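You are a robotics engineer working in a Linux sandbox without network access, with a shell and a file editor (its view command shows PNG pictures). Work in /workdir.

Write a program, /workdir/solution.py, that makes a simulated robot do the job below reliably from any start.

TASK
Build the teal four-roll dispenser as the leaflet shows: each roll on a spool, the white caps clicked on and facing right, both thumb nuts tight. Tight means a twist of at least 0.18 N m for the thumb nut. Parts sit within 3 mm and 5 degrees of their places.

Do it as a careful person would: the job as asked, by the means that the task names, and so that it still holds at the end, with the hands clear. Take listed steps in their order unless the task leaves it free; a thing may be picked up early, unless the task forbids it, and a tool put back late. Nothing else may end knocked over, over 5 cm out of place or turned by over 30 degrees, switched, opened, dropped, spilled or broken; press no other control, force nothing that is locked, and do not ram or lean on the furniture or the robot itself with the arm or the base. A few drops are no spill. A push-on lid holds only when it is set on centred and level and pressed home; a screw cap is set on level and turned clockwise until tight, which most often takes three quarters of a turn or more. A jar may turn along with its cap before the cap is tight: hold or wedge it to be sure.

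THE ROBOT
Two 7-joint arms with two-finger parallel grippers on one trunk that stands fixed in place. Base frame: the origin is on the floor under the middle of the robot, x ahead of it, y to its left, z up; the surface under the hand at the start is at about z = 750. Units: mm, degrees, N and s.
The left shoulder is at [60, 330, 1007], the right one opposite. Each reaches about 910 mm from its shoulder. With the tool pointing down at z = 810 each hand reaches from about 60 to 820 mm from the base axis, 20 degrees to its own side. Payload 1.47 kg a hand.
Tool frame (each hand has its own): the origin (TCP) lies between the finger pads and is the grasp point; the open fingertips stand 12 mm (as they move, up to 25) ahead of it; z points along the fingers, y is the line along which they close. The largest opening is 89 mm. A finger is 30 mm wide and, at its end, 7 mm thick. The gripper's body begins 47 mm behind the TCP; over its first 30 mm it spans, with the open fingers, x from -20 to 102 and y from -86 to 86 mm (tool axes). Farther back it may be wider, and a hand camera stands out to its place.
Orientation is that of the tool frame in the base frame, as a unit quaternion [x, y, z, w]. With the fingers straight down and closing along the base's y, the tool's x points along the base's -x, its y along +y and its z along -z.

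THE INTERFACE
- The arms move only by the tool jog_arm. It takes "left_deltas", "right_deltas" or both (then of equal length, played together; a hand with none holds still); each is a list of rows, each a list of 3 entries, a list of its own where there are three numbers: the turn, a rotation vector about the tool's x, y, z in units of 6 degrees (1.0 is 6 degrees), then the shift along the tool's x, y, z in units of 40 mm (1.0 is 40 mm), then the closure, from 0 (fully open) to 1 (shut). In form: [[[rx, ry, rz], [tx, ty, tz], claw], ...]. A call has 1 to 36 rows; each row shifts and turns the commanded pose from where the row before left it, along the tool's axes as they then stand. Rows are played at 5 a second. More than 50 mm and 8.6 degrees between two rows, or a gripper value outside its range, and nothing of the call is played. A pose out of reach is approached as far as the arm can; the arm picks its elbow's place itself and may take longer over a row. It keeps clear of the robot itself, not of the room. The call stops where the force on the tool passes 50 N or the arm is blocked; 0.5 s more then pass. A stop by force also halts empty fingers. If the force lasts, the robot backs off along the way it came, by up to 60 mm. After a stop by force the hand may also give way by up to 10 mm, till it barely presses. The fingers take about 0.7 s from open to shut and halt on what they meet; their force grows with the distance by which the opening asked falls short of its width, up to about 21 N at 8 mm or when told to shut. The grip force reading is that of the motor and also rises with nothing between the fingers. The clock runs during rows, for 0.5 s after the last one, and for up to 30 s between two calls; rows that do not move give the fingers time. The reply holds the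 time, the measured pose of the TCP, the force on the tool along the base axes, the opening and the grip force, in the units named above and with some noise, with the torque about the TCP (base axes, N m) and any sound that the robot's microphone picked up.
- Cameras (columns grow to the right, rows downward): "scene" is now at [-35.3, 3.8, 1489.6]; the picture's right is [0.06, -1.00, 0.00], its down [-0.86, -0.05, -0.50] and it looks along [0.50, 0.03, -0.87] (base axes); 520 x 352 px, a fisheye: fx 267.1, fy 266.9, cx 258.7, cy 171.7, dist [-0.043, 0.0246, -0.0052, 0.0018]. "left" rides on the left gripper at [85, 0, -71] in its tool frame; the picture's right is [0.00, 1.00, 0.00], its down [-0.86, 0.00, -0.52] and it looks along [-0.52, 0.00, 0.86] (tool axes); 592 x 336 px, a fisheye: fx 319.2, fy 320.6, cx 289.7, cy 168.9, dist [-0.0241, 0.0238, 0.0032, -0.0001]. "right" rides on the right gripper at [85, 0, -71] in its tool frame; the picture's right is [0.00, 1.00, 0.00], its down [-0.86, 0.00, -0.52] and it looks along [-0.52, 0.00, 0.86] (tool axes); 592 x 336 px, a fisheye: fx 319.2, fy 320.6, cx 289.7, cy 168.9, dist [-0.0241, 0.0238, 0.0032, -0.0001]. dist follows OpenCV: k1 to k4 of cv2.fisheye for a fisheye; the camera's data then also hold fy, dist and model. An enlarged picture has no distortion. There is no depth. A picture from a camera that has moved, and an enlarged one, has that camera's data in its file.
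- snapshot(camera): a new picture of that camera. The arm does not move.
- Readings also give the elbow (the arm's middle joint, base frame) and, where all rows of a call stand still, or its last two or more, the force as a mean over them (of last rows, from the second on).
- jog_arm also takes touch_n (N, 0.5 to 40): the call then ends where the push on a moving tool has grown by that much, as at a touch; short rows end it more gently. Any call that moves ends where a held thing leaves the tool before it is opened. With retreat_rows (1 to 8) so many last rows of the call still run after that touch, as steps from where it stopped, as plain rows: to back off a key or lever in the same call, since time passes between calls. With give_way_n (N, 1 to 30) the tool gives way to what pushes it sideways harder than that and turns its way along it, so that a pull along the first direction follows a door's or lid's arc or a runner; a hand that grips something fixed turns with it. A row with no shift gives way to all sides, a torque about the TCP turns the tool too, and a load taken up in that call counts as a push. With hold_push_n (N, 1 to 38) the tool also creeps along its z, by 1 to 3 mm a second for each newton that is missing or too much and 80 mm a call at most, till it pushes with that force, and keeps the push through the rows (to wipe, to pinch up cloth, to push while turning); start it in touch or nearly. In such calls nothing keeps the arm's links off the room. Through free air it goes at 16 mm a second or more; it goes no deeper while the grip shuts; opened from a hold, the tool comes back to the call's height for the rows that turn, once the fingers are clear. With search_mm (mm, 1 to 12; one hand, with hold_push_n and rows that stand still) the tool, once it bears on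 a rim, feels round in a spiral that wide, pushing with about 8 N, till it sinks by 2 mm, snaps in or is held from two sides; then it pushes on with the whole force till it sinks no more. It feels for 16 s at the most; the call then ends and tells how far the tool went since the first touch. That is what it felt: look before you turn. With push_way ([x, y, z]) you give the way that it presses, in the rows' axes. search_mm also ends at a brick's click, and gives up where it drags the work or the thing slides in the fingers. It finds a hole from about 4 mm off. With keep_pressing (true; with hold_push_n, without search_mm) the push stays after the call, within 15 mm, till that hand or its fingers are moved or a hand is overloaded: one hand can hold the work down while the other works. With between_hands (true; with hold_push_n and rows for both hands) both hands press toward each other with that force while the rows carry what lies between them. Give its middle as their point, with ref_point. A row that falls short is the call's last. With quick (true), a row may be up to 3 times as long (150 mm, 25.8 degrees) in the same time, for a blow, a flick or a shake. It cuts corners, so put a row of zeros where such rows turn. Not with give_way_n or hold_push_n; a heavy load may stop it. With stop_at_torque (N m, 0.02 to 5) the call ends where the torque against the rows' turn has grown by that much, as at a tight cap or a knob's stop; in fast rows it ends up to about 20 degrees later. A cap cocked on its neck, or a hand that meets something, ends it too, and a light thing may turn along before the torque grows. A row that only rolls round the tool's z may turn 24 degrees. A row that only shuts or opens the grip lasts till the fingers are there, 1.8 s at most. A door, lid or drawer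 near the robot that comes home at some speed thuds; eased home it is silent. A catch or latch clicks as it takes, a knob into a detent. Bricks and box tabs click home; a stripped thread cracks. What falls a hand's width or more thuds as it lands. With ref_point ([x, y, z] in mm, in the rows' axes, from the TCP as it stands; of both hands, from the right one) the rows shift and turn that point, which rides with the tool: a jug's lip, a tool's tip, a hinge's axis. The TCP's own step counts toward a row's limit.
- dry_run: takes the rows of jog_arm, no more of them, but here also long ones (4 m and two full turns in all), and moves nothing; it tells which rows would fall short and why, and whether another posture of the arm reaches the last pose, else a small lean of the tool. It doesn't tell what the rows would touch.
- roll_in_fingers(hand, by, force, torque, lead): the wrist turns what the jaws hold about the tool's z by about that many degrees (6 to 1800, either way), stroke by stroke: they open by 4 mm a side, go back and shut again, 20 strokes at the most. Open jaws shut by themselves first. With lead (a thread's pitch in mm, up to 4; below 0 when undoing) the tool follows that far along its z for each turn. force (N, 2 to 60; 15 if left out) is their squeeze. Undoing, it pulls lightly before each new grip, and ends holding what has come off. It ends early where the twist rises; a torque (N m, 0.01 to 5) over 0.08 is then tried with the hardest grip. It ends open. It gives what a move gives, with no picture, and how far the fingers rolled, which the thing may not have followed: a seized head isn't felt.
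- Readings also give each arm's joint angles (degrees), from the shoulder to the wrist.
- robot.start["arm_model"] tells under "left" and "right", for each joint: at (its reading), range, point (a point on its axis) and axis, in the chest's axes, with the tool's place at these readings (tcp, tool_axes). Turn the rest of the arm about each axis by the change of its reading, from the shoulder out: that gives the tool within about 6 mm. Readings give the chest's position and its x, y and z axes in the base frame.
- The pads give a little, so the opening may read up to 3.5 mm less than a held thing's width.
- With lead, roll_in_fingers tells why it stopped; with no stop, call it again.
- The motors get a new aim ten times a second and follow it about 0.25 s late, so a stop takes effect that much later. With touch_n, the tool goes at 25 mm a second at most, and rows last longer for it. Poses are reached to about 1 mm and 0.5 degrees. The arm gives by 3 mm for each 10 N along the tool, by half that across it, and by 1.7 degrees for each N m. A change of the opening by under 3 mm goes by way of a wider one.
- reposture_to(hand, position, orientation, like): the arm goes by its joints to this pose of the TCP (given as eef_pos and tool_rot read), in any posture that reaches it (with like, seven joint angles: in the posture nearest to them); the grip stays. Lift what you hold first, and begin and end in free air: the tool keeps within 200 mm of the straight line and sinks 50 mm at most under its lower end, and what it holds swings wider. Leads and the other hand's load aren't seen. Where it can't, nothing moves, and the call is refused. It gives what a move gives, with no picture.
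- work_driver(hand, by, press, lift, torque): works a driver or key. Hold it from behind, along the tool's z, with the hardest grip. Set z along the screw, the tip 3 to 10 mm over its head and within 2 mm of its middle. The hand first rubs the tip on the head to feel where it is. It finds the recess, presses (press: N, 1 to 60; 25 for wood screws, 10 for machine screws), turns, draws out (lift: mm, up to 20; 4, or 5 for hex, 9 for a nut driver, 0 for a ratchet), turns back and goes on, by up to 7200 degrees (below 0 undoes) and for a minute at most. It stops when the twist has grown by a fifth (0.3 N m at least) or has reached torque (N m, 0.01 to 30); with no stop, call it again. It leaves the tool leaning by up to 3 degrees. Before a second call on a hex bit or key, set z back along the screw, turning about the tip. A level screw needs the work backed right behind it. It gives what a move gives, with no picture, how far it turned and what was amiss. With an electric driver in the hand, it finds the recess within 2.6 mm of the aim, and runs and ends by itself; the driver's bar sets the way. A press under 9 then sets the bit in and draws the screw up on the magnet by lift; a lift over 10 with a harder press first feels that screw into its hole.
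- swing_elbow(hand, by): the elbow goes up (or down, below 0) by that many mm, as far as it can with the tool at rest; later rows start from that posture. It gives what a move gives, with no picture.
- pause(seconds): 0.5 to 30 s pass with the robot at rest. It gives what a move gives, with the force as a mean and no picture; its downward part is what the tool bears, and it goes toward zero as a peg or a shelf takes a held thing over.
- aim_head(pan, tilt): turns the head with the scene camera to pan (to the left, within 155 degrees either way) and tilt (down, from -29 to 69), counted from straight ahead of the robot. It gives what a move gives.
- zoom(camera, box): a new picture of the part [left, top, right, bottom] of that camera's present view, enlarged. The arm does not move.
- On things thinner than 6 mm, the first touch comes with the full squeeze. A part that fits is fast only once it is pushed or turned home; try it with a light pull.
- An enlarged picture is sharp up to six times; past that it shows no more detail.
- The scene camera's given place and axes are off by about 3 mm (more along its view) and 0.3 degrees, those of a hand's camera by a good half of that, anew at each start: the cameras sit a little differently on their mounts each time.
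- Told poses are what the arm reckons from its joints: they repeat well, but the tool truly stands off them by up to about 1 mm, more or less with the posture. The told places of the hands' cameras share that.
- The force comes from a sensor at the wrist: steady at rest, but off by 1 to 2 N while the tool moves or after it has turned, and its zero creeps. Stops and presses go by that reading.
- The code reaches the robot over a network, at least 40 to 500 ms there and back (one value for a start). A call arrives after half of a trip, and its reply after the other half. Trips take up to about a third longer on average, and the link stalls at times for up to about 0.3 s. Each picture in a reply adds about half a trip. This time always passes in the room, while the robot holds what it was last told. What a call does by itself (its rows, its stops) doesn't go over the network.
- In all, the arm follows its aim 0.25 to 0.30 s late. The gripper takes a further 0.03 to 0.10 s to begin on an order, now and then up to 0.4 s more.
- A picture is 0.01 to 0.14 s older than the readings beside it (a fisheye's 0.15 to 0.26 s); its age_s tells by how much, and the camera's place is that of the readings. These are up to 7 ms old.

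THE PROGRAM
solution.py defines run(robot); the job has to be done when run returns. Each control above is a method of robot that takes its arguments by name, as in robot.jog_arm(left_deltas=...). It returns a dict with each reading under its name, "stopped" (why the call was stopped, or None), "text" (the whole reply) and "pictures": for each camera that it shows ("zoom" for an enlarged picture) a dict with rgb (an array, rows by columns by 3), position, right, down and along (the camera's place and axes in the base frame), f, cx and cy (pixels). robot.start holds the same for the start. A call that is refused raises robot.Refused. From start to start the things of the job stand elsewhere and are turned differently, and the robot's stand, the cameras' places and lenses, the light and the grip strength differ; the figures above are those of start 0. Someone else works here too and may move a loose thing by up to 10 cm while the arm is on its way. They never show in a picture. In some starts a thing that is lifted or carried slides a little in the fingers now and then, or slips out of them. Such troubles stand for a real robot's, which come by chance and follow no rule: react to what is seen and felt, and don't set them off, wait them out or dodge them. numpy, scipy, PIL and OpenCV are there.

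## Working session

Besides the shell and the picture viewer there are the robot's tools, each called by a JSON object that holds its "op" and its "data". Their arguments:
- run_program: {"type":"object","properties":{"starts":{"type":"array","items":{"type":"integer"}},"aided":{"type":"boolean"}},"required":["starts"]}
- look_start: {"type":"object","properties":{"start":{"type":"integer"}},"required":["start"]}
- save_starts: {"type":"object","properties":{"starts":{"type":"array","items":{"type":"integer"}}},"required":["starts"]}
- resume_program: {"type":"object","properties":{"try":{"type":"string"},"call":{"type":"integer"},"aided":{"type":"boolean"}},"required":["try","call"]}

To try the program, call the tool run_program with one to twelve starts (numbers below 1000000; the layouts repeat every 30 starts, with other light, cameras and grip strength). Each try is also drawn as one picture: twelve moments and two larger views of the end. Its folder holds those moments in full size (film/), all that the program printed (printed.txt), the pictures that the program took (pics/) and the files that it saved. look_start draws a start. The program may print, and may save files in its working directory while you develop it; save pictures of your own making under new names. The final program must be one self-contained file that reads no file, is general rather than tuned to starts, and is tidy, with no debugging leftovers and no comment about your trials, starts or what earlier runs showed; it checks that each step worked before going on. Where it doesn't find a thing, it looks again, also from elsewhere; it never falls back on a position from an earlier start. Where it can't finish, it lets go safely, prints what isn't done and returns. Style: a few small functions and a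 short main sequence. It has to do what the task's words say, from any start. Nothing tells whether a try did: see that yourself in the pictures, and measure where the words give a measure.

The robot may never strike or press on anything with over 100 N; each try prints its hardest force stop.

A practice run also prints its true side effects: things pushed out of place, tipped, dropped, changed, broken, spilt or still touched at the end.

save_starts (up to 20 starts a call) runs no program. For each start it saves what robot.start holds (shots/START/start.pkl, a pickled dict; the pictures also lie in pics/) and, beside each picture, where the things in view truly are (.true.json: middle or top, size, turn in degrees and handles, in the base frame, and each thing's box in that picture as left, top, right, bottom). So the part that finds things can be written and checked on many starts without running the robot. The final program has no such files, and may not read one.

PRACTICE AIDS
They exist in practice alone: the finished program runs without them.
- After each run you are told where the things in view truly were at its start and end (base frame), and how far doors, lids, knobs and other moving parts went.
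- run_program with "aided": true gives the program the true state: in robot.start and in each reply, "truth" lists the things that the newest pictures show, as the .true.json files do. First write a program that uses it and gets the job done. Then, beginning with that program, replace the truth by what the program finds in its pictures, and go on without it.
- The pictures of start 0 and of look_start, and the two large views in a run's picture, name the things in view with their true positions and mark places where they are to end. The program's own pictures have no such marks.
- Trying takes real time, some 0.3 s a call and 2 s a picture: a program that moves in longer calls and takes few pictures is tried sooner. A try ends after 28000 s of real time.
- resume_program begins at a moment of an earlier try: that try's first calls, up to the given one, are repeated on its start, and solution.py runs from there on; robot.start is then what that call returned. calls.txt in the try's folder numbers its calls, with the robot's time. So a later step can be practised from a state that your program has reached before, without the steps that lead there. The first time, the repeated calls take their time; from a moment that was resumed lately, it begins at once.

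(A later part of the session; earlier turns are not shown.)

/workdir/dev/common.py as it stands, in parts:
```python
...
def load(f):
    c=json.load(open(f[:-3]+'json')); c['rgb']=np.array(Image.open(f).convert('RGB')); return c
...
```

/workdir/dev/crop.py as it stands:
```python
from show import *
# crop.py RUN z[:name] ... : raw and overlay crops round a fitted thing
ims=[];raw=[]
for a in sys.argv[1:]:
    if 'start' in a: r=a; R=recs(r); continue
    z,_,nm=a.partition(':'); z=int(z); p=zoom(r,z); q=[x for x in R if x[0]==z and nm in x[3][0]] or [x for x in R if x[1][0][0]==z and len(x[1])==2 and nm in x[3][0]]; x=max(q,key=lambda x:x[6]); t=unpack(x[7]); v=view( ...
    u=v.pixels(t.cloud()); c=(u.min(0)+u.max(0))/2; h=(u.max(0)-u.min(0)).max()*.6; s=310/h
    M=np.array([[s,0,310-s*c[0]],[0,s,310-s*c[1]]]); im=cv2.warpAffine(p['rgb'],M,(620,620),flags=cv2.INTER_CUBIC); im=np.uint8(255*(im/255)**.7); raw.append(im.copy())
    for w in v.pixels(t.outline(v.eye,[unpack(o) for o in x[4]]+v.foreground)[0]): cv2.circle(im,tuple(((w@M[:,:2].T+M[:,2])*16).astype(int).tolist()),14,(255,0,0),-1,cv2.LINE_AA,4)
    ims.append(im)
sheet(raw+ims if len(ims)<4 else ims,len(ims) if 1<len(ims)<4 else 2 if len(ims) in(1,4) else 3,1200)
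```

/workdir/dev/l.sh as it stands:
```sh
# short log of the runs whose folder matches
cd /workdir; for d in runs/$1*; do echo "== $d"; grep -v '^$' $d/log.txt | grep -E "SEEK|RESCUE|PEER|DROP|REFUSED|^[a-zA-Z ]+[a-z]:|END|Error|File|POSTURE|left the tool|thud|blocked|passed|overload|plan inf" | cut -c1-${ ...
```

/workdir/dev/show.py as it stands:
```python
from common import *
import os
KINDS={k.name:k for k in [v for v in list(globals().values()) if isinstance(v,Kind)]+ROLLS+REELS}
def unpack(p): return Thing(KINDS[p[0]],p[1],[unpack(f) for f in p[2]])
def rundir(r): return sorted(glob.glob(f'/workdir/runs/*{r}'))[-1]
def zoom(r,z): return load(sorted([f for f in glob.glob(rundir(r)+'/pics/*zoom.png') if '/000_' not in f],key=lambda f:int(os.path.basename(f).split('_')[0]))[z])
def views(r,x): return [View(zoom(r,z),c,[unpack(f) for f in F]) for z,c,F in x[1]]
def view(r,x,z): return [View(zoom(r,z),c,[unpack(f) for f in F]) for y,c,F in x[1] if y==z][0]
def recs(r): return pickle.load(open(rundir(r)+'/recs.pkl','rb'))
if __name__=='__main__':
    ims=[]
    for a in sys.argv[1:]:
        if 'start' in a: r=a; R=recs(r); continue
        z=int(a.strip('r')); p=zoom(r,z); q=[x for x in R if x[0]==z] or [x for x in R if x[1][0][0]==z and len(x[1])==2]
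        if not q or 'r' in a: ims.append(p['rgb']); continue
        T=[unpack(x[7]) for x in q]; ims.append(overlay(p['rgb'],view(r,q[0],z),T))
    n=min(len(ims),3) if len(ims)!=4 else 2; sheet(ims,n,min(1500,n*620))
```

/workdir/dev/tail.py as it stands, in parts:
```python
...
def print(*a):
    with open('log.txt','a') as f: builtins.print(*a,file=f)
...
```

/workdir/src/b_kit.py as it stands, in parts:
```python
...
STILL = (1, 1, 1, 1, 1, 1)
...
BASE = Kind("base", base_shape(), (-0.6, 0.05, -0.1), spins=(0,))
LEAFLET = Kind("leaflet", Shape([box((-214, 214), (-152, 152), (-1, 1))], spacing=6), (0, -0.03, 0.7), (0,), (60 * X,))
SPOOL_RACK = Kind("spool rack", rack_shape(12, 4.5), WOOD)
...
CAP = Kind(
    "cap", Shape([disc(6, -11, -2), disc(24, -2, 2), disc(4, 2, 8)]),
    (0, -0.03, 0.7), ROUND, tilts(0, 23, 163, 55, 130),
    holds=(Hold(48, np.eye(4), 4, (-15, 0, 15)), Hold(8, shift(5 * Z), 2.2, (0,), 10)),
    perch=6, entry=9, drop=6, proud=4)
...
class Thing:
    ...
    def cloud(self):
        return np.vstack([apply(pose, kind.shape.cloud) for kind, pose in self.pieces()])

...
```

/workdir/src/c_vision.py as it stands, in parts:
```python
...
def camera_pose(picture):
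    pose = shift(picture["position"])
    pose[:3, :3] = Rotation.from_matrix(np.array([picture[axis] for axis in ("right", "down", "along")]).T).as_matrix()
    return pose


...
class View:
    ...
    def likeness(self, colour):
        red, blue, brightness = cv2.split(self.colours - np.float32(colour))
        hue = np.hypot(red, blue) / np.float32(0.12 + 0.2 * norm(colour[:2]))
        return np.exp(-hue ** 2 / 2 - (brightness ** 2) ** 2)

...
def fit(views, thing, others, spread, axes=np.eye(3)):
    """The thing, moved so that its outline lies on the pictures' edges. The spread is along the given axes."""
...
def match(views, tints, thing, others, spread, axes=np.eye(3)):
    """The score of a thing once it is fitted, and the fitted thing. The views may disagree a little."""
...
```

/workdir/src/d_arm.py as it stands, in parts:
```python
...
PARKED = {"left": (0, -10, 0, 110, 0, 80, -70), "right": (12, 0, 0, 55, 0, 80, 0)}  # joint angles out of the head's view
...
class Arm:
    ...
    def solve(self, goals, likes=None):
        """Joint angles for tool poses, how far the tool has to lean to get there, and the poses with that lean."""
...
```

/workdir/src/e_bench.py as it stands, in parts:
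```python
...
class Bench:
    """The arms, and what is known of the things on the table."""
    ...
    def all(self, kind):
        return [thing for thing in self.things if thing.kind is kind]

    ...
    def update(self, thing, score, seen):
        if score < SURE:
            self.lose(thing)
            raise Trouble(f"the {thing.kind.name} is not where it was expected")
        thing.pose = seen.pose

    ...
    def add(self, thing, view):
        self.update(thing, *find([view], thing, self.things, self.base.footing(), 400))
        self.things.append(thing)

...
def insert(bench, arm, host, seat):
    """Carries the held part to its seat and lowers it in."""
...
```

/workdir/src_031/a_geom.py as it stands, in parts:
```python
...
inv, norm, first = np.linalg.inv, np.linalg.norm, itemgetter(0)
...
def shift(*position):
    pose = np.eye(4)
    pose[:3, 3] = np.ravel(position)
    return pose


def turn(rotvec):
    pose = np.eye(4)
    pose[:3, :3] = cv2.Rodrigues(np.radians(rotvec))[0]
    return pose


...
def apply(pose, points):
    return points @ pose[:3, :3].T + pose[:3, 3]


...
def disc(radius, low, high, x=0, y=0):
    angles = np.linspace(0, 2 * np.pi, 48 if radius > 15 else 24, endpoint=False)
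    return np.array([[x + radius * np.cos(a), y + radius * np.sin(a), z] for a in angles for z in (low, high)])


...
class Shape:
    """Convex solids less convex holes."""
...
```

```bash
cd /workdir; sh dev/l.sh 034 170 | tr -s ' ' | grep -vE "slipped out|heard: thud"
```

```text
== runs/034_start12
c163 z24 DROP spool [642.7 158.5 799.8]
c181 z27 SEEK spool 0.82 [665. 181. 771.] t15 ERR [-0.9 0.8 0.6] t16
c237 z36 DROP orange roll [679.8 69.6 814. ]
c255 z39 SEEK orange roll 0.87 [677. 72. 759.] t0 ERR [-0.6 0.6 0.4] t0
c296 z44 DROP cap [427.8 -20. 851.3]
c322 z47 SEEK cap 0.84 [375. -36. 761.] t1 ERR [-0.6 1.7 -0.5] t0
c376 z53 DROP orange reel [631.8 98.9 872.4]
c392 z56 SEEK orange reel 0.77 [649. 91. 770.] t15 ERR [-1.6 0. 0.5] t16
c439 z61 DROP green roll [519. 138.4 827.5]
c457 z64 SEEK green roll 0.14 [ 465. -115. 772.] t71 MISSING
c457 z64 PEER [569.4 133.5 765.5] 320
c461 z65 SEEK green roll 0.07 [593. -6. 810.] t1 MISSING
c461 z65 PEER [ 533.9 -108.9 749.9] 320
c465 z66 SEEK green roll 0.16 [ 447. -113. 831.] t89 MISSING
c465 z66 PEER [533.1 91.1 750. ] 320
c476 z67 SEEK green roll 0.16 [621. -12. 828.] t89 MISSING
c476 z67 PEER [ 363.9 -109.6 750. ] 320
c480 z68 SEEK green roll 0.13 [ 447. -107. 788.] t27 MISSING
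c480 z68 PEER [363.1 90.4 750.2] 320
c481 z68 repo [ 382.6 -96.3 1013.4] F [0.1 0.3 0.3] w 88.8 the right forearm leant on something, up to 31 N stopped: the arm was blocked (forearm on something outside
green reel: stopped (right hand): the arm was blocked (forearm on something outside); the commanded pose is now the measured one
c482 z68 repo [ 399.4 -102. 1045.1] F [0.1 0.1 0.3] w 88.8 the right forearm leant on something, up to 47 N stopped: the arm was blocked (forearm on something outside
green reel: stopped (right hand): the arm was blocked (forearm on something outside); the commanded pose is now the measured one
c503 z71 SEEK green roll 0.18 [ 540. -127. 766.] t6 MISSING
c503 z71 PEER [569.4 133.5 765.5] 320
c507 z72 SEEK green roll 0.03 [566. 129. 778.] t3 MISSING
c507 z72 PEER [ 533.9 -108.9 749.9] 320
c511 z73 SEEK green roll 0.11 [ 540. -114. 822.] t66 MISSING
c511 z73 PEER [533.1 91.1 750. ] 320
c515 z74 SEEK green roll 0.08 [591. -30. 795.] t92 MISSING
c515 z74 PEER [ 363.9 -109.6 750. ] 320
c520 z75 SEEK green roll 0.18 [ 458. -123. 779.] t3 MISSING
c520 z75 PEER [363.1 90.4 750.2] 320
c524 z76 SEEK green roll 0.08 [440. -15. 795.] t3 MISSING
c524 z76 PEER [ 703.9 -108.2 749.8] 320
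c533 z77 SEEK green roll 0.69 [ 692. -234. 759.] t1 ERR [ 133. -774.9 750.5] t0
c533 z77 plan inf
c557 z79 plan inf
green reel: there is no way to grip it
c564 z80 plan inf
c574 z82 plan inf
green reel: there is no way to grip it
c580 z83 plan inf
c599 z85 plan inf
green reel: there is no way to grip it
c606 z86 plan inf
c619 z88 plan inf
green reel: there is no way to grip it
c626 z89 plan inf
c639 z91 plan inf
green reel: there is no way to grip it
c646 z92 plan inf
c665 z94 plan inf
green reel: there is no way to grip it
c672 z95 plan inf
c685 z97 plan inf
green reel: there is no way to grip it
c692 z98 plan inf
c704 z100 plan inf
green reel: there is no way to grip it
c711 z101 plan inf
c723 z103 plan inf
green reel: there is no way to grip it
FAILED step: going on
green reel: no green reel is to be seen
green reel: no green reel is to be seen
green reel: no green reel is to be seen
green reel: no green reel is to be seen
green reel: no green reel is to be seen
green reel: no green reel is to be seen
green reel: no green reel is to be seen
green reel: no green reel is to be seen
green reel: no green reel is to be seen
green reel: no green reel is to be seen
green reel: no green reel is to be seen
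green reel: no green reel is to be seen
FAILED step: going on
c756 z117 DROP cream roll [602.3 131.6 829.8]
c774 z120 SEEK cream roll 0.83 [580. 129. 788.] t38 ERR [-1. 1. 0.9] t38 spool 0.42 [582. 129. 787.] t1 ERR [12.1 -2.7 10.3] t0
c774 z120 plan inf
c781 z122 plan inf
cream reel: there is no way to grip it
c824 z127 DROP cap [425.4 40.5 837.2]
c847 z130 SEEK cap 0.86 [375. 58. 758.] t1 ERR [-0.5 0.9 -2.4] t180
c907 z138 DROP cream reel [529.1 -43.4 882.5]
c924 z141 SEEK cream reel 0.40 [525. -49. 799.] t86 ERR [1.2 1.7 0.7] t90
c924 z141 plan 77.2 left cream reel [534.5 -49.7 816.7] z [-0.1 0.3 -1. ] cam [-0.9 -0.5 -0.1] w 58 RESCUE
c929 z142 plan inf
cream reel: there is no way to grip it
c934 z143 plan inf
c952 z145 plan inf
cream reel: there is no way to grip it
c958 z146 plan inf
c973 z148 plan inf
cream reel: there is no way to grip it
c977 z149 plan inf
c993 z151 plan inf
cream reel: there is no way to grip it
c998 z152 plan inf
c1008 z154 plan inf
cream reel: there is no way to grip it
c1012 z155 plan inf
c1027 z157 plan inf
cream reel: there is no way to grip it
c1031 z158 plan inf
c1041 z160 plan inf
cream reel: there is no way to grip it
c1047 z161 plan inf
cream reel: the cream reel is not where it was expected
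c1078 z166 SEEK cream reel 0.43 [490. -67. 771.] t24 ERR [-34.3 -16.1 -26.6] t90
c1078 z166 plan inf
c1100 z168 plan inf
cream reel: there is no way to grip it
c1106 z169 plan inf
c1116 z171 plan inf
cream reel: there is no way to grip it
c1120 z172 plan inf
c1138 z174 plan inf
cream reel: there is no way to grip it
FAILED step: going on
c1155 z176 DROP blue roll [790.7 2.7 833.3]
c1172 z179 SEEK blue roll 0.92 [789. 3. 759.] t1 ERR [-1. 1. -0.2] t0
c1216 z183 DROP cap [389.5 78. 820.6]
c1243 z186 SEEK cap 0.85 [287. 78. 760.] t1 ERR [-1.2 -0.9 -0.3] t180
c1295 z192 DROP blue reel [499.1 133.8 827. ]
c1310 z195 SEEK blue reel 0.34 [499. 137. 783.] t133 MISSING
c1310 z195 PEER [ 469.7 -109.2 777.2] 320
c1318 z196 SEEK blue reel 0.14 [ 548. -106. 796.] t9 MISSING
c1318 z196 PEER [ 533.9 -108.9 749.9] 320
c1321 z197 SEEK blue reel 0.15 [ 555. -104. 794.] t85 MISSING
c1321 z197 PEER [533.1 91.1 750. ] 320
c1330 z198 SEEK blue reel 0.53 [486. 148. 776.] t10 ERR [-10.8 10.6 -11.8] t25
blue reel: the fingers met something on their way down
c1355 z203 SEEK blue reel 0.33 [494. 140. 793.] t10 MISSING
c1355 z203 PEER [486.9 147.8 750. ] 320
c1364 z204 SEEK blue reel 0.37 [486. 146. 775.] t3 MISSING
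c1364 z204 PEER [ 533.9 -108.9 749.9] 320
c1368 z205 SEEK blue reel 0.22 [ 483. -221. 779.] t124 MISSING
c1368 z205 PEER [533.1 91.1 750. ] 320
c1372 z206 SEEK blue reel 0.33 [481. 145. 770.] t20 MISSING
c1372 z206 PEER [ 363.9 -109.6 750. ] 320
c1383 z207 SEEK blue reel 0.19 [ 454. -126. 778.] t9 MISSING
c1383 z207 PEER [363.1 90.4 750.2] 320
c1387 z208 SEEK blue reel 0.28 [501. 145. 776.] t5 MISSING
c1387 z208 PEER [ 703.9 -108.2 749.8] 320
c1396 z209 SEEK blue reel 0.16 [608. -14. 779.] t6 MISSING
c1396 z209 PEER [703.1 91.8 749.9] 320
c1405 z210 SEEK blue reel 0.13 [612. -9. 779.] t4 MISSING
blue reel: no blue reel is to be seen
c1420 z213 SEEK blue reel 0.36 [497. 138. 791.] t9 MISSING
c1420 z213 PEER [486.9 147.8 750. ] 320
c1429 z214 SEEK blue reel 0.37 [484. 150. 770.] t17 MISSING
c1429 z214 PEER [ 533.9 -108.9 749.9] 320
c1433 z215 SEEK blue reel 0.14 [597. -31. 795.] t89 MISSING
c1433 z215 PEER [533.1 91.1 750. ] 320
c1437 z216 SEEK blue reel 0.36 [485. 143. 776.] t4 MISSING
c1437 z216 PEER [ 363.9 -109.6 750. ] 320
c1448 z217 SEEK blue reel 0.22 [ 492. -119. 779.] t6 MISSING
c1448 z217 PEER [363.1 90.4 750.2] 320
c1452 z218 SEEK blue reel 0.31 [489. 147. 777.] t5 MISSING
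c1452 z218 PEER [ 703.9 -108.2 749.8] 320
c1457 z219 SEEK blue reel 0.13 [607. -14. 778.] t11 MISSING
c1457 z219 PEER [703.1 91.8 749.9] 320
c1468 z220 SEEK blue reel 0.13 [608. -7. 796.] t3 MISSING
blue reel: no blue reel is to be seen
c1485 z223 SEEK blue reel 0.38 [497. 137. 789.] t7 MISSING
c1485 z223 PEER [486.9 147.8 750. ] 320
c1495 z224 SEEK blue reel 0.34 [502. 144. 777.] t4 MISSING
c1495 z224 PEER [ 533.9 -108.9 749.9] 320
c1503 z225 SEEK blue reel 0.11 [ 479. -220. 775.] t0 MISSING
c1503 z225 PEER [533.1 91.1 750. ] 320
c1512 z226 SEEK blue reel 0.46 [488. 151. 775.] t7 ERR [ -8.6 13.6 -12.7] t24
blue reel: the blue reel is not where it was expected
c1531 z230 SEEK blue reel 0.39 [494. 141. 794.] t8 ERR [-3.2 3.7 6.1] t24
blue reel: the blue reel is not where it was expected
c1549 z234 SEEK blue reel 0.35 [495. 139. 791.] t42 MISSING
c1549 z234 PEER [493.8 140.7 774.4] 320
c1553 z235 SEEK blue reel 0.36 [495. 150. 775.] t5 MISSING
c1553 z235 PEER [ 533.9 -108.9 749.9] 320
c1557 z236 SEEK blue reel 0.19 [ 479. -125. 779.] t8 MISSING
c1557 z236 PEER [533.1 91.1 750. ] 320
c1568 z237 SEEK blue reel 0.51 [487. 148. 776.] t9 ERR [-10.1 11. -11.5] t24
blue reel: it does not go in
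c1663 z248 SEEK blue reel 0.45 [496. 160. 778.] t57 ERR [-1.7 0.4 -1.3] t55
blue reel: it does not sit right
c1706 z254 SEEK blue reel 0.51 [470. -98. 798.] t90 ERR [-0.3 0.9 0.3] t90 cream reel 0.45 [492. -59. 770.] t14 ERR [-31.7 -7.5 -27.6] t90
blue reel: it does not sit right
c1749 z261 SEEK blue reel 0.39 [ 468. -109. 799.] t89 ERR [ 0.1 0.5 -0.2] t90 cream reel 0.48 [493. -54. 771.] t24 ERR [-32.4 -2. -27.9] t90
blue reel: the blue reel is not where it was expected
c1800 z268 SEEK blue reel 0.45 [469. -91. 798.] t86 ERR [-0.2 0.2 -0.6] t90 cream reel 0.42 [523. -52. 799.] t90 ERR [-2. -0.5 -0.3] t90
blue reel: the blue reel is not where it was expected
c1843 z274 SEEK blue reel 0.43 [468. -88. 798.] t90 ERR [-0.5 0.6 0.5] t90
c1843 z274 plan 44.7 left blue reel [468.9 -94.1 817.9] z [-0.5 0.2 -0.8] cam [-0.9 -0.2 0.5] w 58 RESCUE
c1848 z275 plan 34.4 left blue reel [468.9 -89.7 818.5] z [-0.5 0. -0.9] cam [-0.9 -0. 0.5] w 58 RESCUE
blue reel: it had to be stood up first
FAILED step: going on
c1864 z275 END t=4172 cpu=1317
== runs/034_start17
c164 z24 DROP spool [660.8 111.5 798.5]
c182 z27 SEEK spool 0.87 [657. 94. 770.] t16 ERR [-0.1 -0.9 0.1] t16
c237 z35 DROP orange roll [693.4 4.6 809.3]
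c265 z38 SEEK orange roll 0.91 [692. 3. 759.] t1 ERR [-0.9 -1.3 -0.5] t0
c309 z42 DROP cap [542.4 84.1 851.4]
c327 z45 SEEK cap 0.66 [485. 80. 771.] t59 ERR [-0.7 -0.8 -0.4] t59
c362 z48 jog_ [640.8 133.3 814.3] F [0.6 0.1 0.1] w 14.0 row 3: the held thing left the tool
c384 z51 DROP orange reel [640. 134. 849.3]
c402 z54 SEEK orange reel 0.76 [639. 131. 774.] t3 ERR [-1.5 -0.1 -1. ] t0
c449 z59 DROP green roll [454.6 127.5 814.9]
c466 z62 SEEK green roll 0.89 [456. 126. 795.] t0 ERR [ 0.2 -1.4 0. ] t0 spool 0.82 [500. 132. 776.] t0 ERR [-0.1 -1.1 -0.1] t0
c499 z66 DROP cap [352.4 -70.8 851.4]
c517 z69 SEEK cap 0.84 [351. -66. 760.] t17 ERR [-1.5 -0.3 -1.6] t19
c572 z77 DROP green reel [567. 83.7 873.4]
c588 z80 SEEK green reel 0.83 [557. 86. 770.] t17 ERR [-0.2 -1.1 -0.4] t18
cream reel: the cream roll is not where it was expected
c652 z88 SEEK cream roll 0.94 [745. 81. 760.] t1 ERR [-0.1 -1. 1. ] t0
c665 z89 DROP cream roll [517.4 129. 828.1]
c685 z92 SEEK cream roll 0.79 [506. 106. 779.] t54 ERR [-0.4 -0.5 -0.1] t54 spool 0.67 [499. 133. 775.] t1 ERR [-0.2 -0.3 -1. ] t0
c721 z96 DROP cap [335.6 48.9 821. ]
c749 z99 SEEK cap 0.83 [414. 45. 758.] t2 ERR [ 1.2 -0.2 -3. ] t180
cream reel: it does not sit right
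c789 z106 SEEK cream roll 0.67 [499. 131. 774.] t1 ERR [-0.9 -1.1 -1.2] t0 cap 0.82 [500. 130. 787.] t2 ERR [-0.8 -1.5 -3.9] t180 spool 0.45 [503. 123. 768.] t68 ERR [ 2
c789 z106 plan inf
c797 z108 plan inf
cream reel: there is no way to grip it
c818 z111 SEEK spool 0.50 [771. -11. 768.] t7 ERR [166.8 97.6 -43.2] t90
c818 z111 plan inf
c833 z113 plan inf
cream reel: there is no way to grip it
c857 z116 SEEK spool 0.37 [767. -22. 800.] t5 MISSING
c857 z116 PEER [770.5 -12.5 750. ] 320
c868 z117 SEEK spool 0.10 [766. -23. 779.] t6 MISSING
c868 z117 PEER [ 535.3 -109.8 750.2] 320
c872 z118 SEEK spool 0.42 [ 428. -108. 775.] t1 ERR [-133.5 0.7 -35.8] t90
c872 z118 plan 15.1 left spool [ 413.9 -108. 794.4] z [ 0.3 -0. -1. ] cam [1. 0. 0.3] w 36.4 RESCUE
cream reel: the spool is not where it was expected
c908 z122 SEEK spool 0.41 [761. -23. 784.] t4 ERR [157. 86. -27.3] t90
cream reel: the fingers did not close on it
c947 z127 SEEK spool 0.38 [775. -16. 779.] t9 MISSING
c947 z127 PEER [767.6 -14.8 750. ] 320
c952 z128 SEEK spool 0.12 [769. -25. 781.] t2 MISSING
c952 z128 PEER [ 535.3 -109.8 750.2] 320
c957 z129 SEEK spool 0.10 [587. -67. 787.] t22 MISSING
c957 z129 PEER [536. 90.2 750.8] 320
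c968 z130 SEEK spool 0.06 [508. 107. 797.] t3 MISSING
c968 z130 PEER [ 365.3 -109.1 750.5] 320
c979 z131 SEEK spool 0.10 [432. -20. 814.] t3 MISSING
c979 z131 PEER [366. 90.9 751.1] 320
c983 z132 SEEK spool 0.18 [432. -0. 806.] t19 MISSING
c983 z132 PEER [ 705.3 -110.4 749.9] 320
c992 z133 SEEK spool 0.13 [762. -25. 777.] t7 MISSING
c992 z133 PEER [706. 89.6 750.5] 320
c1001 z134 SEEK spool 0.11 [627. 3. 821.] t5 MISSING
cream reel: the cap is not where it was expected
c1041 z141 SEEK cream roll 0.65 [427. 131. 774.] t1 ERR [-1.5 -1.1 -1.1] t0 spool 0.41 [493. 131. 774.] t40 ERR [-3.6 -1.1 -1.1] t0 cap 0.83 [429. 130. 786.] t2 ERR [-0.6
c1041 z141 plan inf
c1059 z143 plan inf
cream reel: there is no way to grip it
c1080 z146 SEEK spool 0.38 [767. -24. 770.] t0 ERR [162.9 85.1 -41.3] t90
c1085 z147 plan inf
cream reel: there is no way to grip it
c1103 z150 SEEK spool 0.42 [772. -25. 770.] t4 ERR [168.4 84.4 -41.1] t90
c1103 z150 plan 19.2 left spool [767.8 -25.4 793.9] z [ 0.5 0. -0.8] cam [ 0.8 -0.1 0.5] w 36.4 RESCUE
c1107 z151 plan 37.9 left spool [770.8 -7.8 792.7] z [ 0.1 -0.6 -0.8] cam [ 0. 0.8 -0.6] w 36.4 RESCUE
cream reel: the spool is not where it was expected
FAILED step: going on
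c1137 z155 SEEK spool 0.45 [771. -12. 788.] t15 ERR [168.3 96.7 -22.6] t90
cream reel: no cream reel is to be seen
c1161 z158 SEEK spool 0.40 [768. -25. 776.] t6 ERR [164. 84.2 -34.8] t90
cream reel: no cream reel is to be seen
c1184 z161 SEEK spool 0.33 [763. -33. 800.] t10 MISSING
cream reel: no cream reel is to be seen
c1207 z164 SEEK spool 0.31 [772. -11. 797.] t2 MISSING
cream reel: no cream reel is to be seen
c1231 z167 SEEK spool 0.44 [773. -12. 781.] t13 ERR [170.4 97.5 -30.1] t90
cream reel: no cream reel is to be seen
c1255 z170 SEEK spool 0.42 [768. -24. 785.] t7 ERR [163.7 84.2 -26.4] t90
cream reel: no cream reel is to be seen
c1272 z173 SEEK spool 0.44 [770. -14. 778.] t12 ERR [165.7 93.7 -33.2] t90
cream reel: no cream reel is to be seen
c1289 z176 SEEK spool 0.40 [772. -10. 781.] t14 ERR [169.2 99.8 -30.3] t90
cream reel: no cream reel is to be seen
c1306 z179 SEEK spool 0.42 [763. -23. 776.] t10 ERR [160.2 86.3 -35.5] t90
cream reel: no cream reel is to be seen
c1330 z182 SEEK spool 0.36 [765. -23. 774.] t9 MISSING
cream reel: no cream reel is to be seen
c1353 z185 SEEK spool 0.37 [767. -25. 786.] t3 MISSING
cream reel: no cream reel is to be seen
c1377 z188 SEEK spool 0.43 [771. -12. 775.] t2 ERR [166.7 97.5 -36.4] t90
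cream reel: no cream reel is to be seen
FAILED step: going on
c1400 z191 SEEK spool 0.46 [771. -11. 769.] t9 ERR [166.4 97.2 -42.6] t90
c1400 z191 plan inf
c1422 z193 plan inf
blue reel: there is no way to grip it
c1438 z196 SEEK spool 0.42 [772. -10. 785.] t13 ERR [169.1 99.8 -26.3] t90
c1446 z198 plan 22.7 right spool [769.4 -9.8 796.4] z [ 0.3 0.3 -0.9] cam [0.5 0.7 0.4] w 36.4 RESCUE
blue reel: the fingers did not close on it
c1477 z201 SEEK spool 0.43 [780. -18. 791.] t9 ERR [175.7 92.1 -20.3] t90 blue roll 0.95 [783. -20. 760.] t0 ERR [ 0.2 -1.2 1.3] t0
blue reel: the fingers did not close on it
c1509 z206 SEEK spool 0.46 [783. -19. 769.] t10 ERR [179. 89.2 -42.5] t90
c1509 z206 plan inf
c1524 z208 plan inf
blue reel: there is no way to grip it
c1548 z211 SEEK spool 0.43 [782. -32. 783.] t8 ERR [177.6 76.3 -28.2] t90
blue reel: the spool is not where it was expected
c1571 z215 SEEK spool 0.50 [783. -23. 785.] t11 ERR [178.9 84.8 -26.7] t90
c1577 z216 plan inf
blue reel: there is no way to grip it
c1603 z219 SEEK spool 0.46 [782. -22. 781.] t12 ERR [178.2 86.3 -29.8] t90
blue reel: the fingers did not close on it
c1639 z223 SEEK spool 0.40 [788. -35. 760.] t23 ERR [181.6 74.6 -50.5] t90
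c1639 z223 plan 36.9 left spool [781.7 -39.1 783.2] z [ 0.6 0.2 -0.8] cam [ 0.8 -0.1 0.6] w 36.4 RESCUE
c1652 z224 plan inf
blue reel: there is no way to grip it
c1678 z227 SEEK spool 0.43 [783. -21. 774.] t1 ERR [178.6 88.4 -37.2] t90
c1683 z228 plan inf
blue reel: there is no way to grip it
c1706 z231 SEEK spool 0.41 [779. -33. 784.] t10 ERR [173.8 75.6 -27.1] t90
blue reel: the fingers did not close on it
c1746 z235 SEEK spool 0.36 [776. -32. 781.] t8 MISSING
c1746 z235 PEER [780.4 -27.7 750. ] 320
c1757 z236 SEEK spool 0.11 [783. -19. 785.] t11 MISSING
c1757 z236 PEER [ 535.3 -109.8 750.2] 320
c1761 z237 SEEK spool 0.33 [ 430. -111. 775.] t1 MISSING
c1761 z237 PEER [536. 90.2 750.8] 320
c1772 z238 SEEK spool 0.16 [507. 119. 799.] t7 MISSING
c1772 z238 PEER [ 365.3 -109.1 750.5] 320
c1783 z239 SEEK spool 0.15 [ 455. -137. 800.] t4 MISSING
c1783 z239 PEER [366. 90.9 751.1] 320
c1788 z240 SEEK spool 0.12 [236. -2. 776.] t2 MISSING
c1788 z240 PEER [ 705.3 -110.4 749.9] 320
c1797 z241 SEEK spool 0.11 [777. -34. 780.] t2 MISSING
c1797 z241 PEER [706. 89.6 750.5] 320
c1801 z242 SEEK spool 0.11 [624. -6. 827.] t4 MISSING
c1819 z243 DROP blue roll [692.3 30.7 857.1]
c1836 z246 SEEK spool 0.43 [693. 34. 778.] t7 ERR [ 89.3 142.2 -33.6] t90 blue roll 0.86 [692. 40. 760.] t0 ERR [-0.2 -1.2 1. ] t0
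blue reel: the spool is not where it was expected
FAILED step: going on
c1857 z250 SEEK spool 0.39 [691. 28. 766.] t3 ERR [ 87.2 137.4 -45.5] t90
blue reel: no blue reel is to be seen
c1870 z253 SEEK spool 0.36 [691. 45. 777.] t26 MISSING
blue reel: no blue reel is to be seen
c1889 z256 SEEK spool 0.41 [692. 23. 762.] t21 ERR [ 86.8 130.8 -48.8] t90
blue reel: no blue reel is to be seen
c1907 z259 SEEK spool 0.34 [686. 31. 768.] t5 MISSING
blue reel: no blue reel is to be seen
c1924 z262 SEEK spool 0.31 [696. 31. 780.] t4 MISSING
blue reel: no blue reel is to be seen
c1940 z265 SEEK spool 0.32 [693. 28. 761.] t8 MISSING
blue reel: no blue reel is to be seen
c1957 z268 SEEK spool 0.34 [692. 36. 781.] t7 MISSING
blue reel: no blue reel is to be seen
c1975 z271 SEEK spool 0.35 [688. 28. 772.] t9 MISSING
blue reel: no blue reel is to be seen
c1991 z274 SEEK spool 0.41 [691. 36. 781.] t26 ERR [ 85.7 146.8 -29.3] t90
blue reel: no blue reel is to be seen
c2012 z277 SEEK spool 0.44 [694. 28. 784.] t10 ERR [ 90.3 136.5 -26.8] t90
blue reel: no blue reel is to be seen
c2027 z280 SEEK spool 0.41 [691. 38. 774.] t7 ERR [ 87.3 147.3 -36.8] t90
blue reel: no blue reel is to be seen
c2040 z283 SEEK spool 0.32 [692. 35. 783.] t15 MISSING
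blue reel: no blue reel is to be seen
FAILED step: going on
c2043 z283 END t=3485 cpu=1075
```

```bash
cd /workdir && python dev/crop.py 034_start12 130:cap 131:cap 034_start17 100:cap; grep -E "^ *(480|481|482)\b" runs/034_start12/calls.txt | cut -c1-330; ls runs/034_start12/pics | head -3
```

```text
480 931.7 s zoom
481 935.8 s reposture_to
482 938.0 s reposture_to
000_left.json
000_left.png
000_right.json
```

View /workdir/pics/m.png

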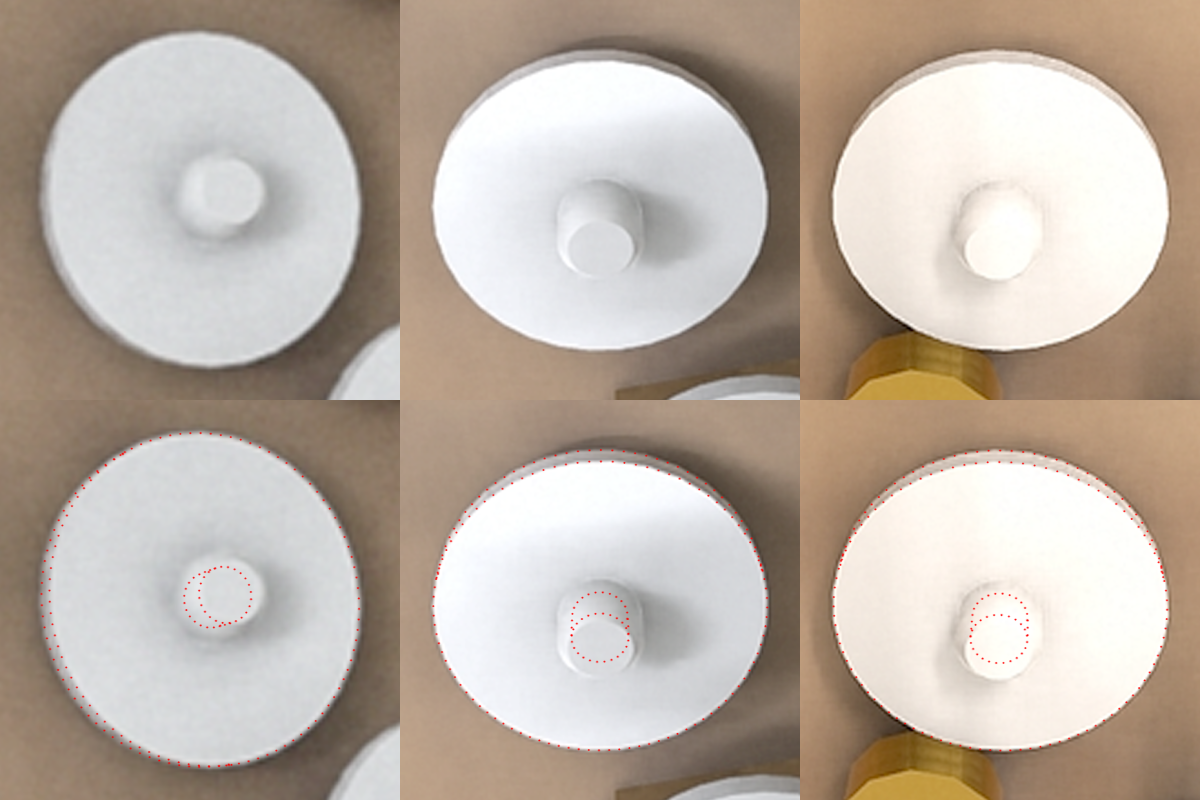

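```bash
cd /workdir && cat > /tmp/t3.py <<'EOF'
import sys; sys.path.insert(0,'dev')
from show import *
UD={'034_start12':(129,130,131,132,133,134,185,186,187,188,189,190),'034_start17':(98,99,100,101,102,103,105,106,140,141)}
data=[]
for r in UD:
    seen=set()
    for x in recs(r):
        if x[3][0]=='cap' and x[0]>6 and x[6]>.6:
            for z,c,F in x[1]:
                if z in seen or not F: continue
                seen.add(z); v=view(r,x,z); O=[unpack(o) for o in x[4]]; data.append((r[-2:],z,z in UD[r],v,fit([v],unpack(x[7]),O,STILL),O))
def mk(r,rt,ch,r2,ct): return replace(CAP,shape=Shape([np.vstack([disc(r,-11+ch,-2),disc(rt,-11,-2)]),disc(24,-2,2),np.vstack([disc(4,2,8-ct),disc(r2,2,8)])]))
K=[CAP,mk(5.85,4.4,1.5,4,0),mk(5.85,4.4,1.5,3.2,.8)]
for ud in (True,False):
  for k in K:
    out=[]
    for r,z,u,v,t,O in data:
        if u!=ud: continue
        s=[match([v],[v.likeness(CAP.colour).clip(.4)],Thing(k,t.pose@turn(a*X)),O,STILL)[0] for a in (0,180)]
        out.append('%d:%+.0f'%(z,100*(s[1]-s[0])))
    print(ud,*out)
EOF
python /tmp/t3.py; python dev/crop.py 034_start12 48:cap 49:cap 034_start17 70:cap
```

```text
True 129:-4 130:-3 131:+5 132:-4 133:-4 134:-6 185:+2 186:+2 187:+7 188:-5 189:+1 190:+4 98:+4 99:+2 100:+0 101:+3 102:-6 103:+1 105:+2 106:+3 140:-2 141:+1
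True 129:-7 130:-1 131:+3 132:-2 133:-1 134:-3 185:-1 186:-2 187:+7 188:-4 189:+3 190:+4 98:+3 99:+1 100:+0 101:+0 102:-7 103:+2 105:-1 106:+0 140:-7 141:-1
True 129:-2 130:+6 131:+11 132:+6 133:+7 134:+5 185:+6 186:+5 187:+14 188:+4 189:+10 190:+9 98:+10 99:+7 100:+9 101:+8 102:+3 103:+8 105:+7 106:+7 140:-1 141:+7
False 43:-4 44:-2 46:+3 47:+0 48:-6 49:-8 50:-5 51:-6 127:-4 135:-0 136:+3 183:-3 42:-3 44:-7 45:-18 46:-5 48:-3 49:-6 66:-2 68:-0 69:-6 70:-5 71:-7 72:-8 73:-13 74:-10 75:-8 96:-3
False 43:-12 44:-8 46:-2 47:-4 48:-12 49:-16 50:-12 51:-12 127:-11 135:+3 136:+5 183:-11 42:-9 44:-16 45:-18 46:-16 48:-11 49:-8 66:-8 68:-6 69:-14 70:-13 71:-13 72:-18 73:-23 74:-15 75:-15 96:-10
False 43:-7 44:-7 46:-2 47:-4 48:-7 49:-15 50:-8 51:-8 127:-7 135:+11 136:+11 183:-6 42:-6 44:-16 45:-23 46:-13 48:-6 49:-3 66:-5 68:-2 69:-14 70:-13 71:-9 72:-16 73:-21 74:-10 75:-10 96:-5
```

View /workdir/pics/m.png

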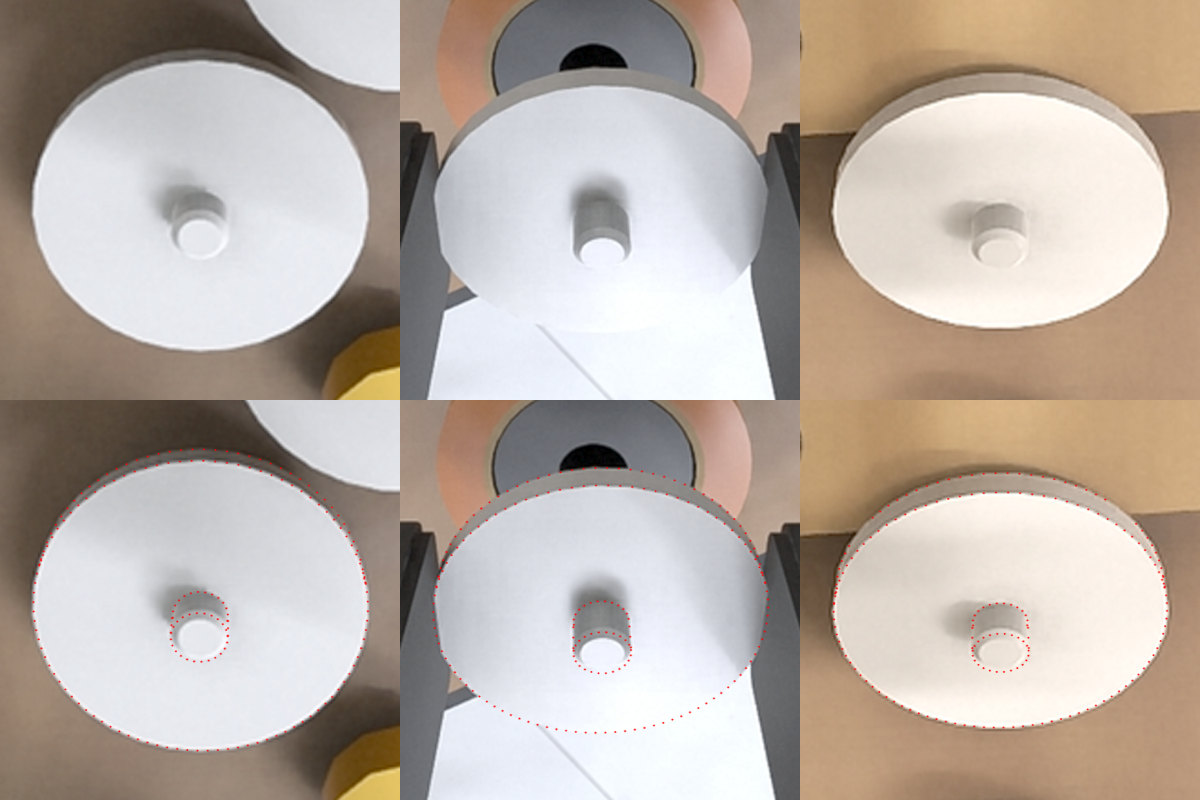

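```bash
cd /workdir && cat runs/03[2-4]*/log.txt | grep -o "heard: [a-z, ]*" | sort | uniq -c; cat > dev/fake.py <<'EOF'
from show import *
class R:
    Refused=KeyError
def bench_at(r,n):
    R.start=pickle.load(open(rundir(r)+'/start.pkl','rb')); b=Bench(R); S=pickle.load(open(rundir(r)+'/state%d.pkl'%n,'rb'))
    b.things=[unpack(p) for p in S['things']]; vars(b).update(S['b']); b.base=b.all(BASE)[0]; b.rack=b.all(SPOOL_RACK)[0]; return b
def bench_rec(r,x):
    b=bench_at(r,min(int(os.path.basename(f)[5:-4]) for f in glob.glob(rundir(r)+'/state*')))
    t=unpack(x[7]); b.things=[unpack(o) for o in x[4]]+[t]; b.base=b.all(BASE)[0]; return b,t
def pivots(a,j):
    P=a.chest.copy(); out=[]
    for ax,p,d in zip(a.model['axis'],a.model['point'],j-a.model['at']):
        out.append(apply(P,p)); P=P@shift(p)@turn(ax*d)@shift(-p)
    return np.array(out)
EOF
cat > /tmp/t4.py <<'EOF'
import sys; sys.path.insert(0,'dev')
from fake import *
r='034_start12'; b=bench_at(r,min(int(os.path.basename(f)[5:-4]) for f in glob.glob(rundir(r)+'/state*'))); a=b.arms[1]
L=b.all(LEAFLET)[0].cloud(); print('leaflet',L.min(0),L.max(0))
print(a.model['range'].T)
for z in (65,66,67,68):
    p=zoom(r,z); T=camera_pose(p)@inv(a.mount); j,l,_=a.solve(T[None]); print(z,T[:3,3],T[:3,2],j[0].round(),l.round(1),pivots(a,j[0])[3:6].round().tolist())
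for j in (PARKED['right'],R.start['right_joint angles']): print(pivots(a,np.array(j))[3:6].round().tolist(),R.start['right_elbow'])
EOF
python /tmp/t4.py
```

```text
     11 heard: snap
      5 heard: thud
leaflet [ 387.17 -359.52  749.82] [ 821.97 -187.28 1014.25]
[[-175. -116. -175.   -3. -175.  -95. -175.]
 [ 175.  118.  175.  181.  175.  178.  175.]]
65 [549.47 127.25 993.35] [-0.1  -0.03 -0.99] [  47.   48.  -11.   42.   11.   91. -156.] [5.1] [[241.0, -153.0, 1163.0], [500.0, 72.0, 1241.0], [500.0, 72.0, 1241.0]]
66 [ 513.38 -107.7   978.25] [-0.11 -0.   -0.99] [  41.   11.  -18.  100.    6.   75. -158.] [0.] [[151.0, -271.0, 1284.0], [471.0, -135.0, 1231.0], [471.0, -135.0, 1231.0]]
67 [552.47  86.46 978.04] [ 0.1  -0.03 -0.99] [ 53.  34. -16.  71.   4.  73.  53.] [0.] [[196.0, -176.0, 1223.0], [468.0, 46.0, 1219.0], [468.0, 46.0, 1219.0]]
68 [363.44 -89.56 977.82] [ 0.    0.11 -0.99] [ 53. -20. -16. 136.  -1.  60. -52.] [0.] [[40.0, -381.0, 1299.0], [303.0, -163.0, 1218.0], [303.0, -163.0, 1218.0]]
[[111.0, -319.0, 1300.0], [342.0, -270.0, 1560.0], [342.0, -270.0, 1560.0]] [52.1, -369.0, 1302.1]
[[52.0, -369.0, 1302.0], [364.0, -207.0, 1309.0], [364.0, -207.0, 1309.0]] [52.1, -369.0, 1302.1]
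```

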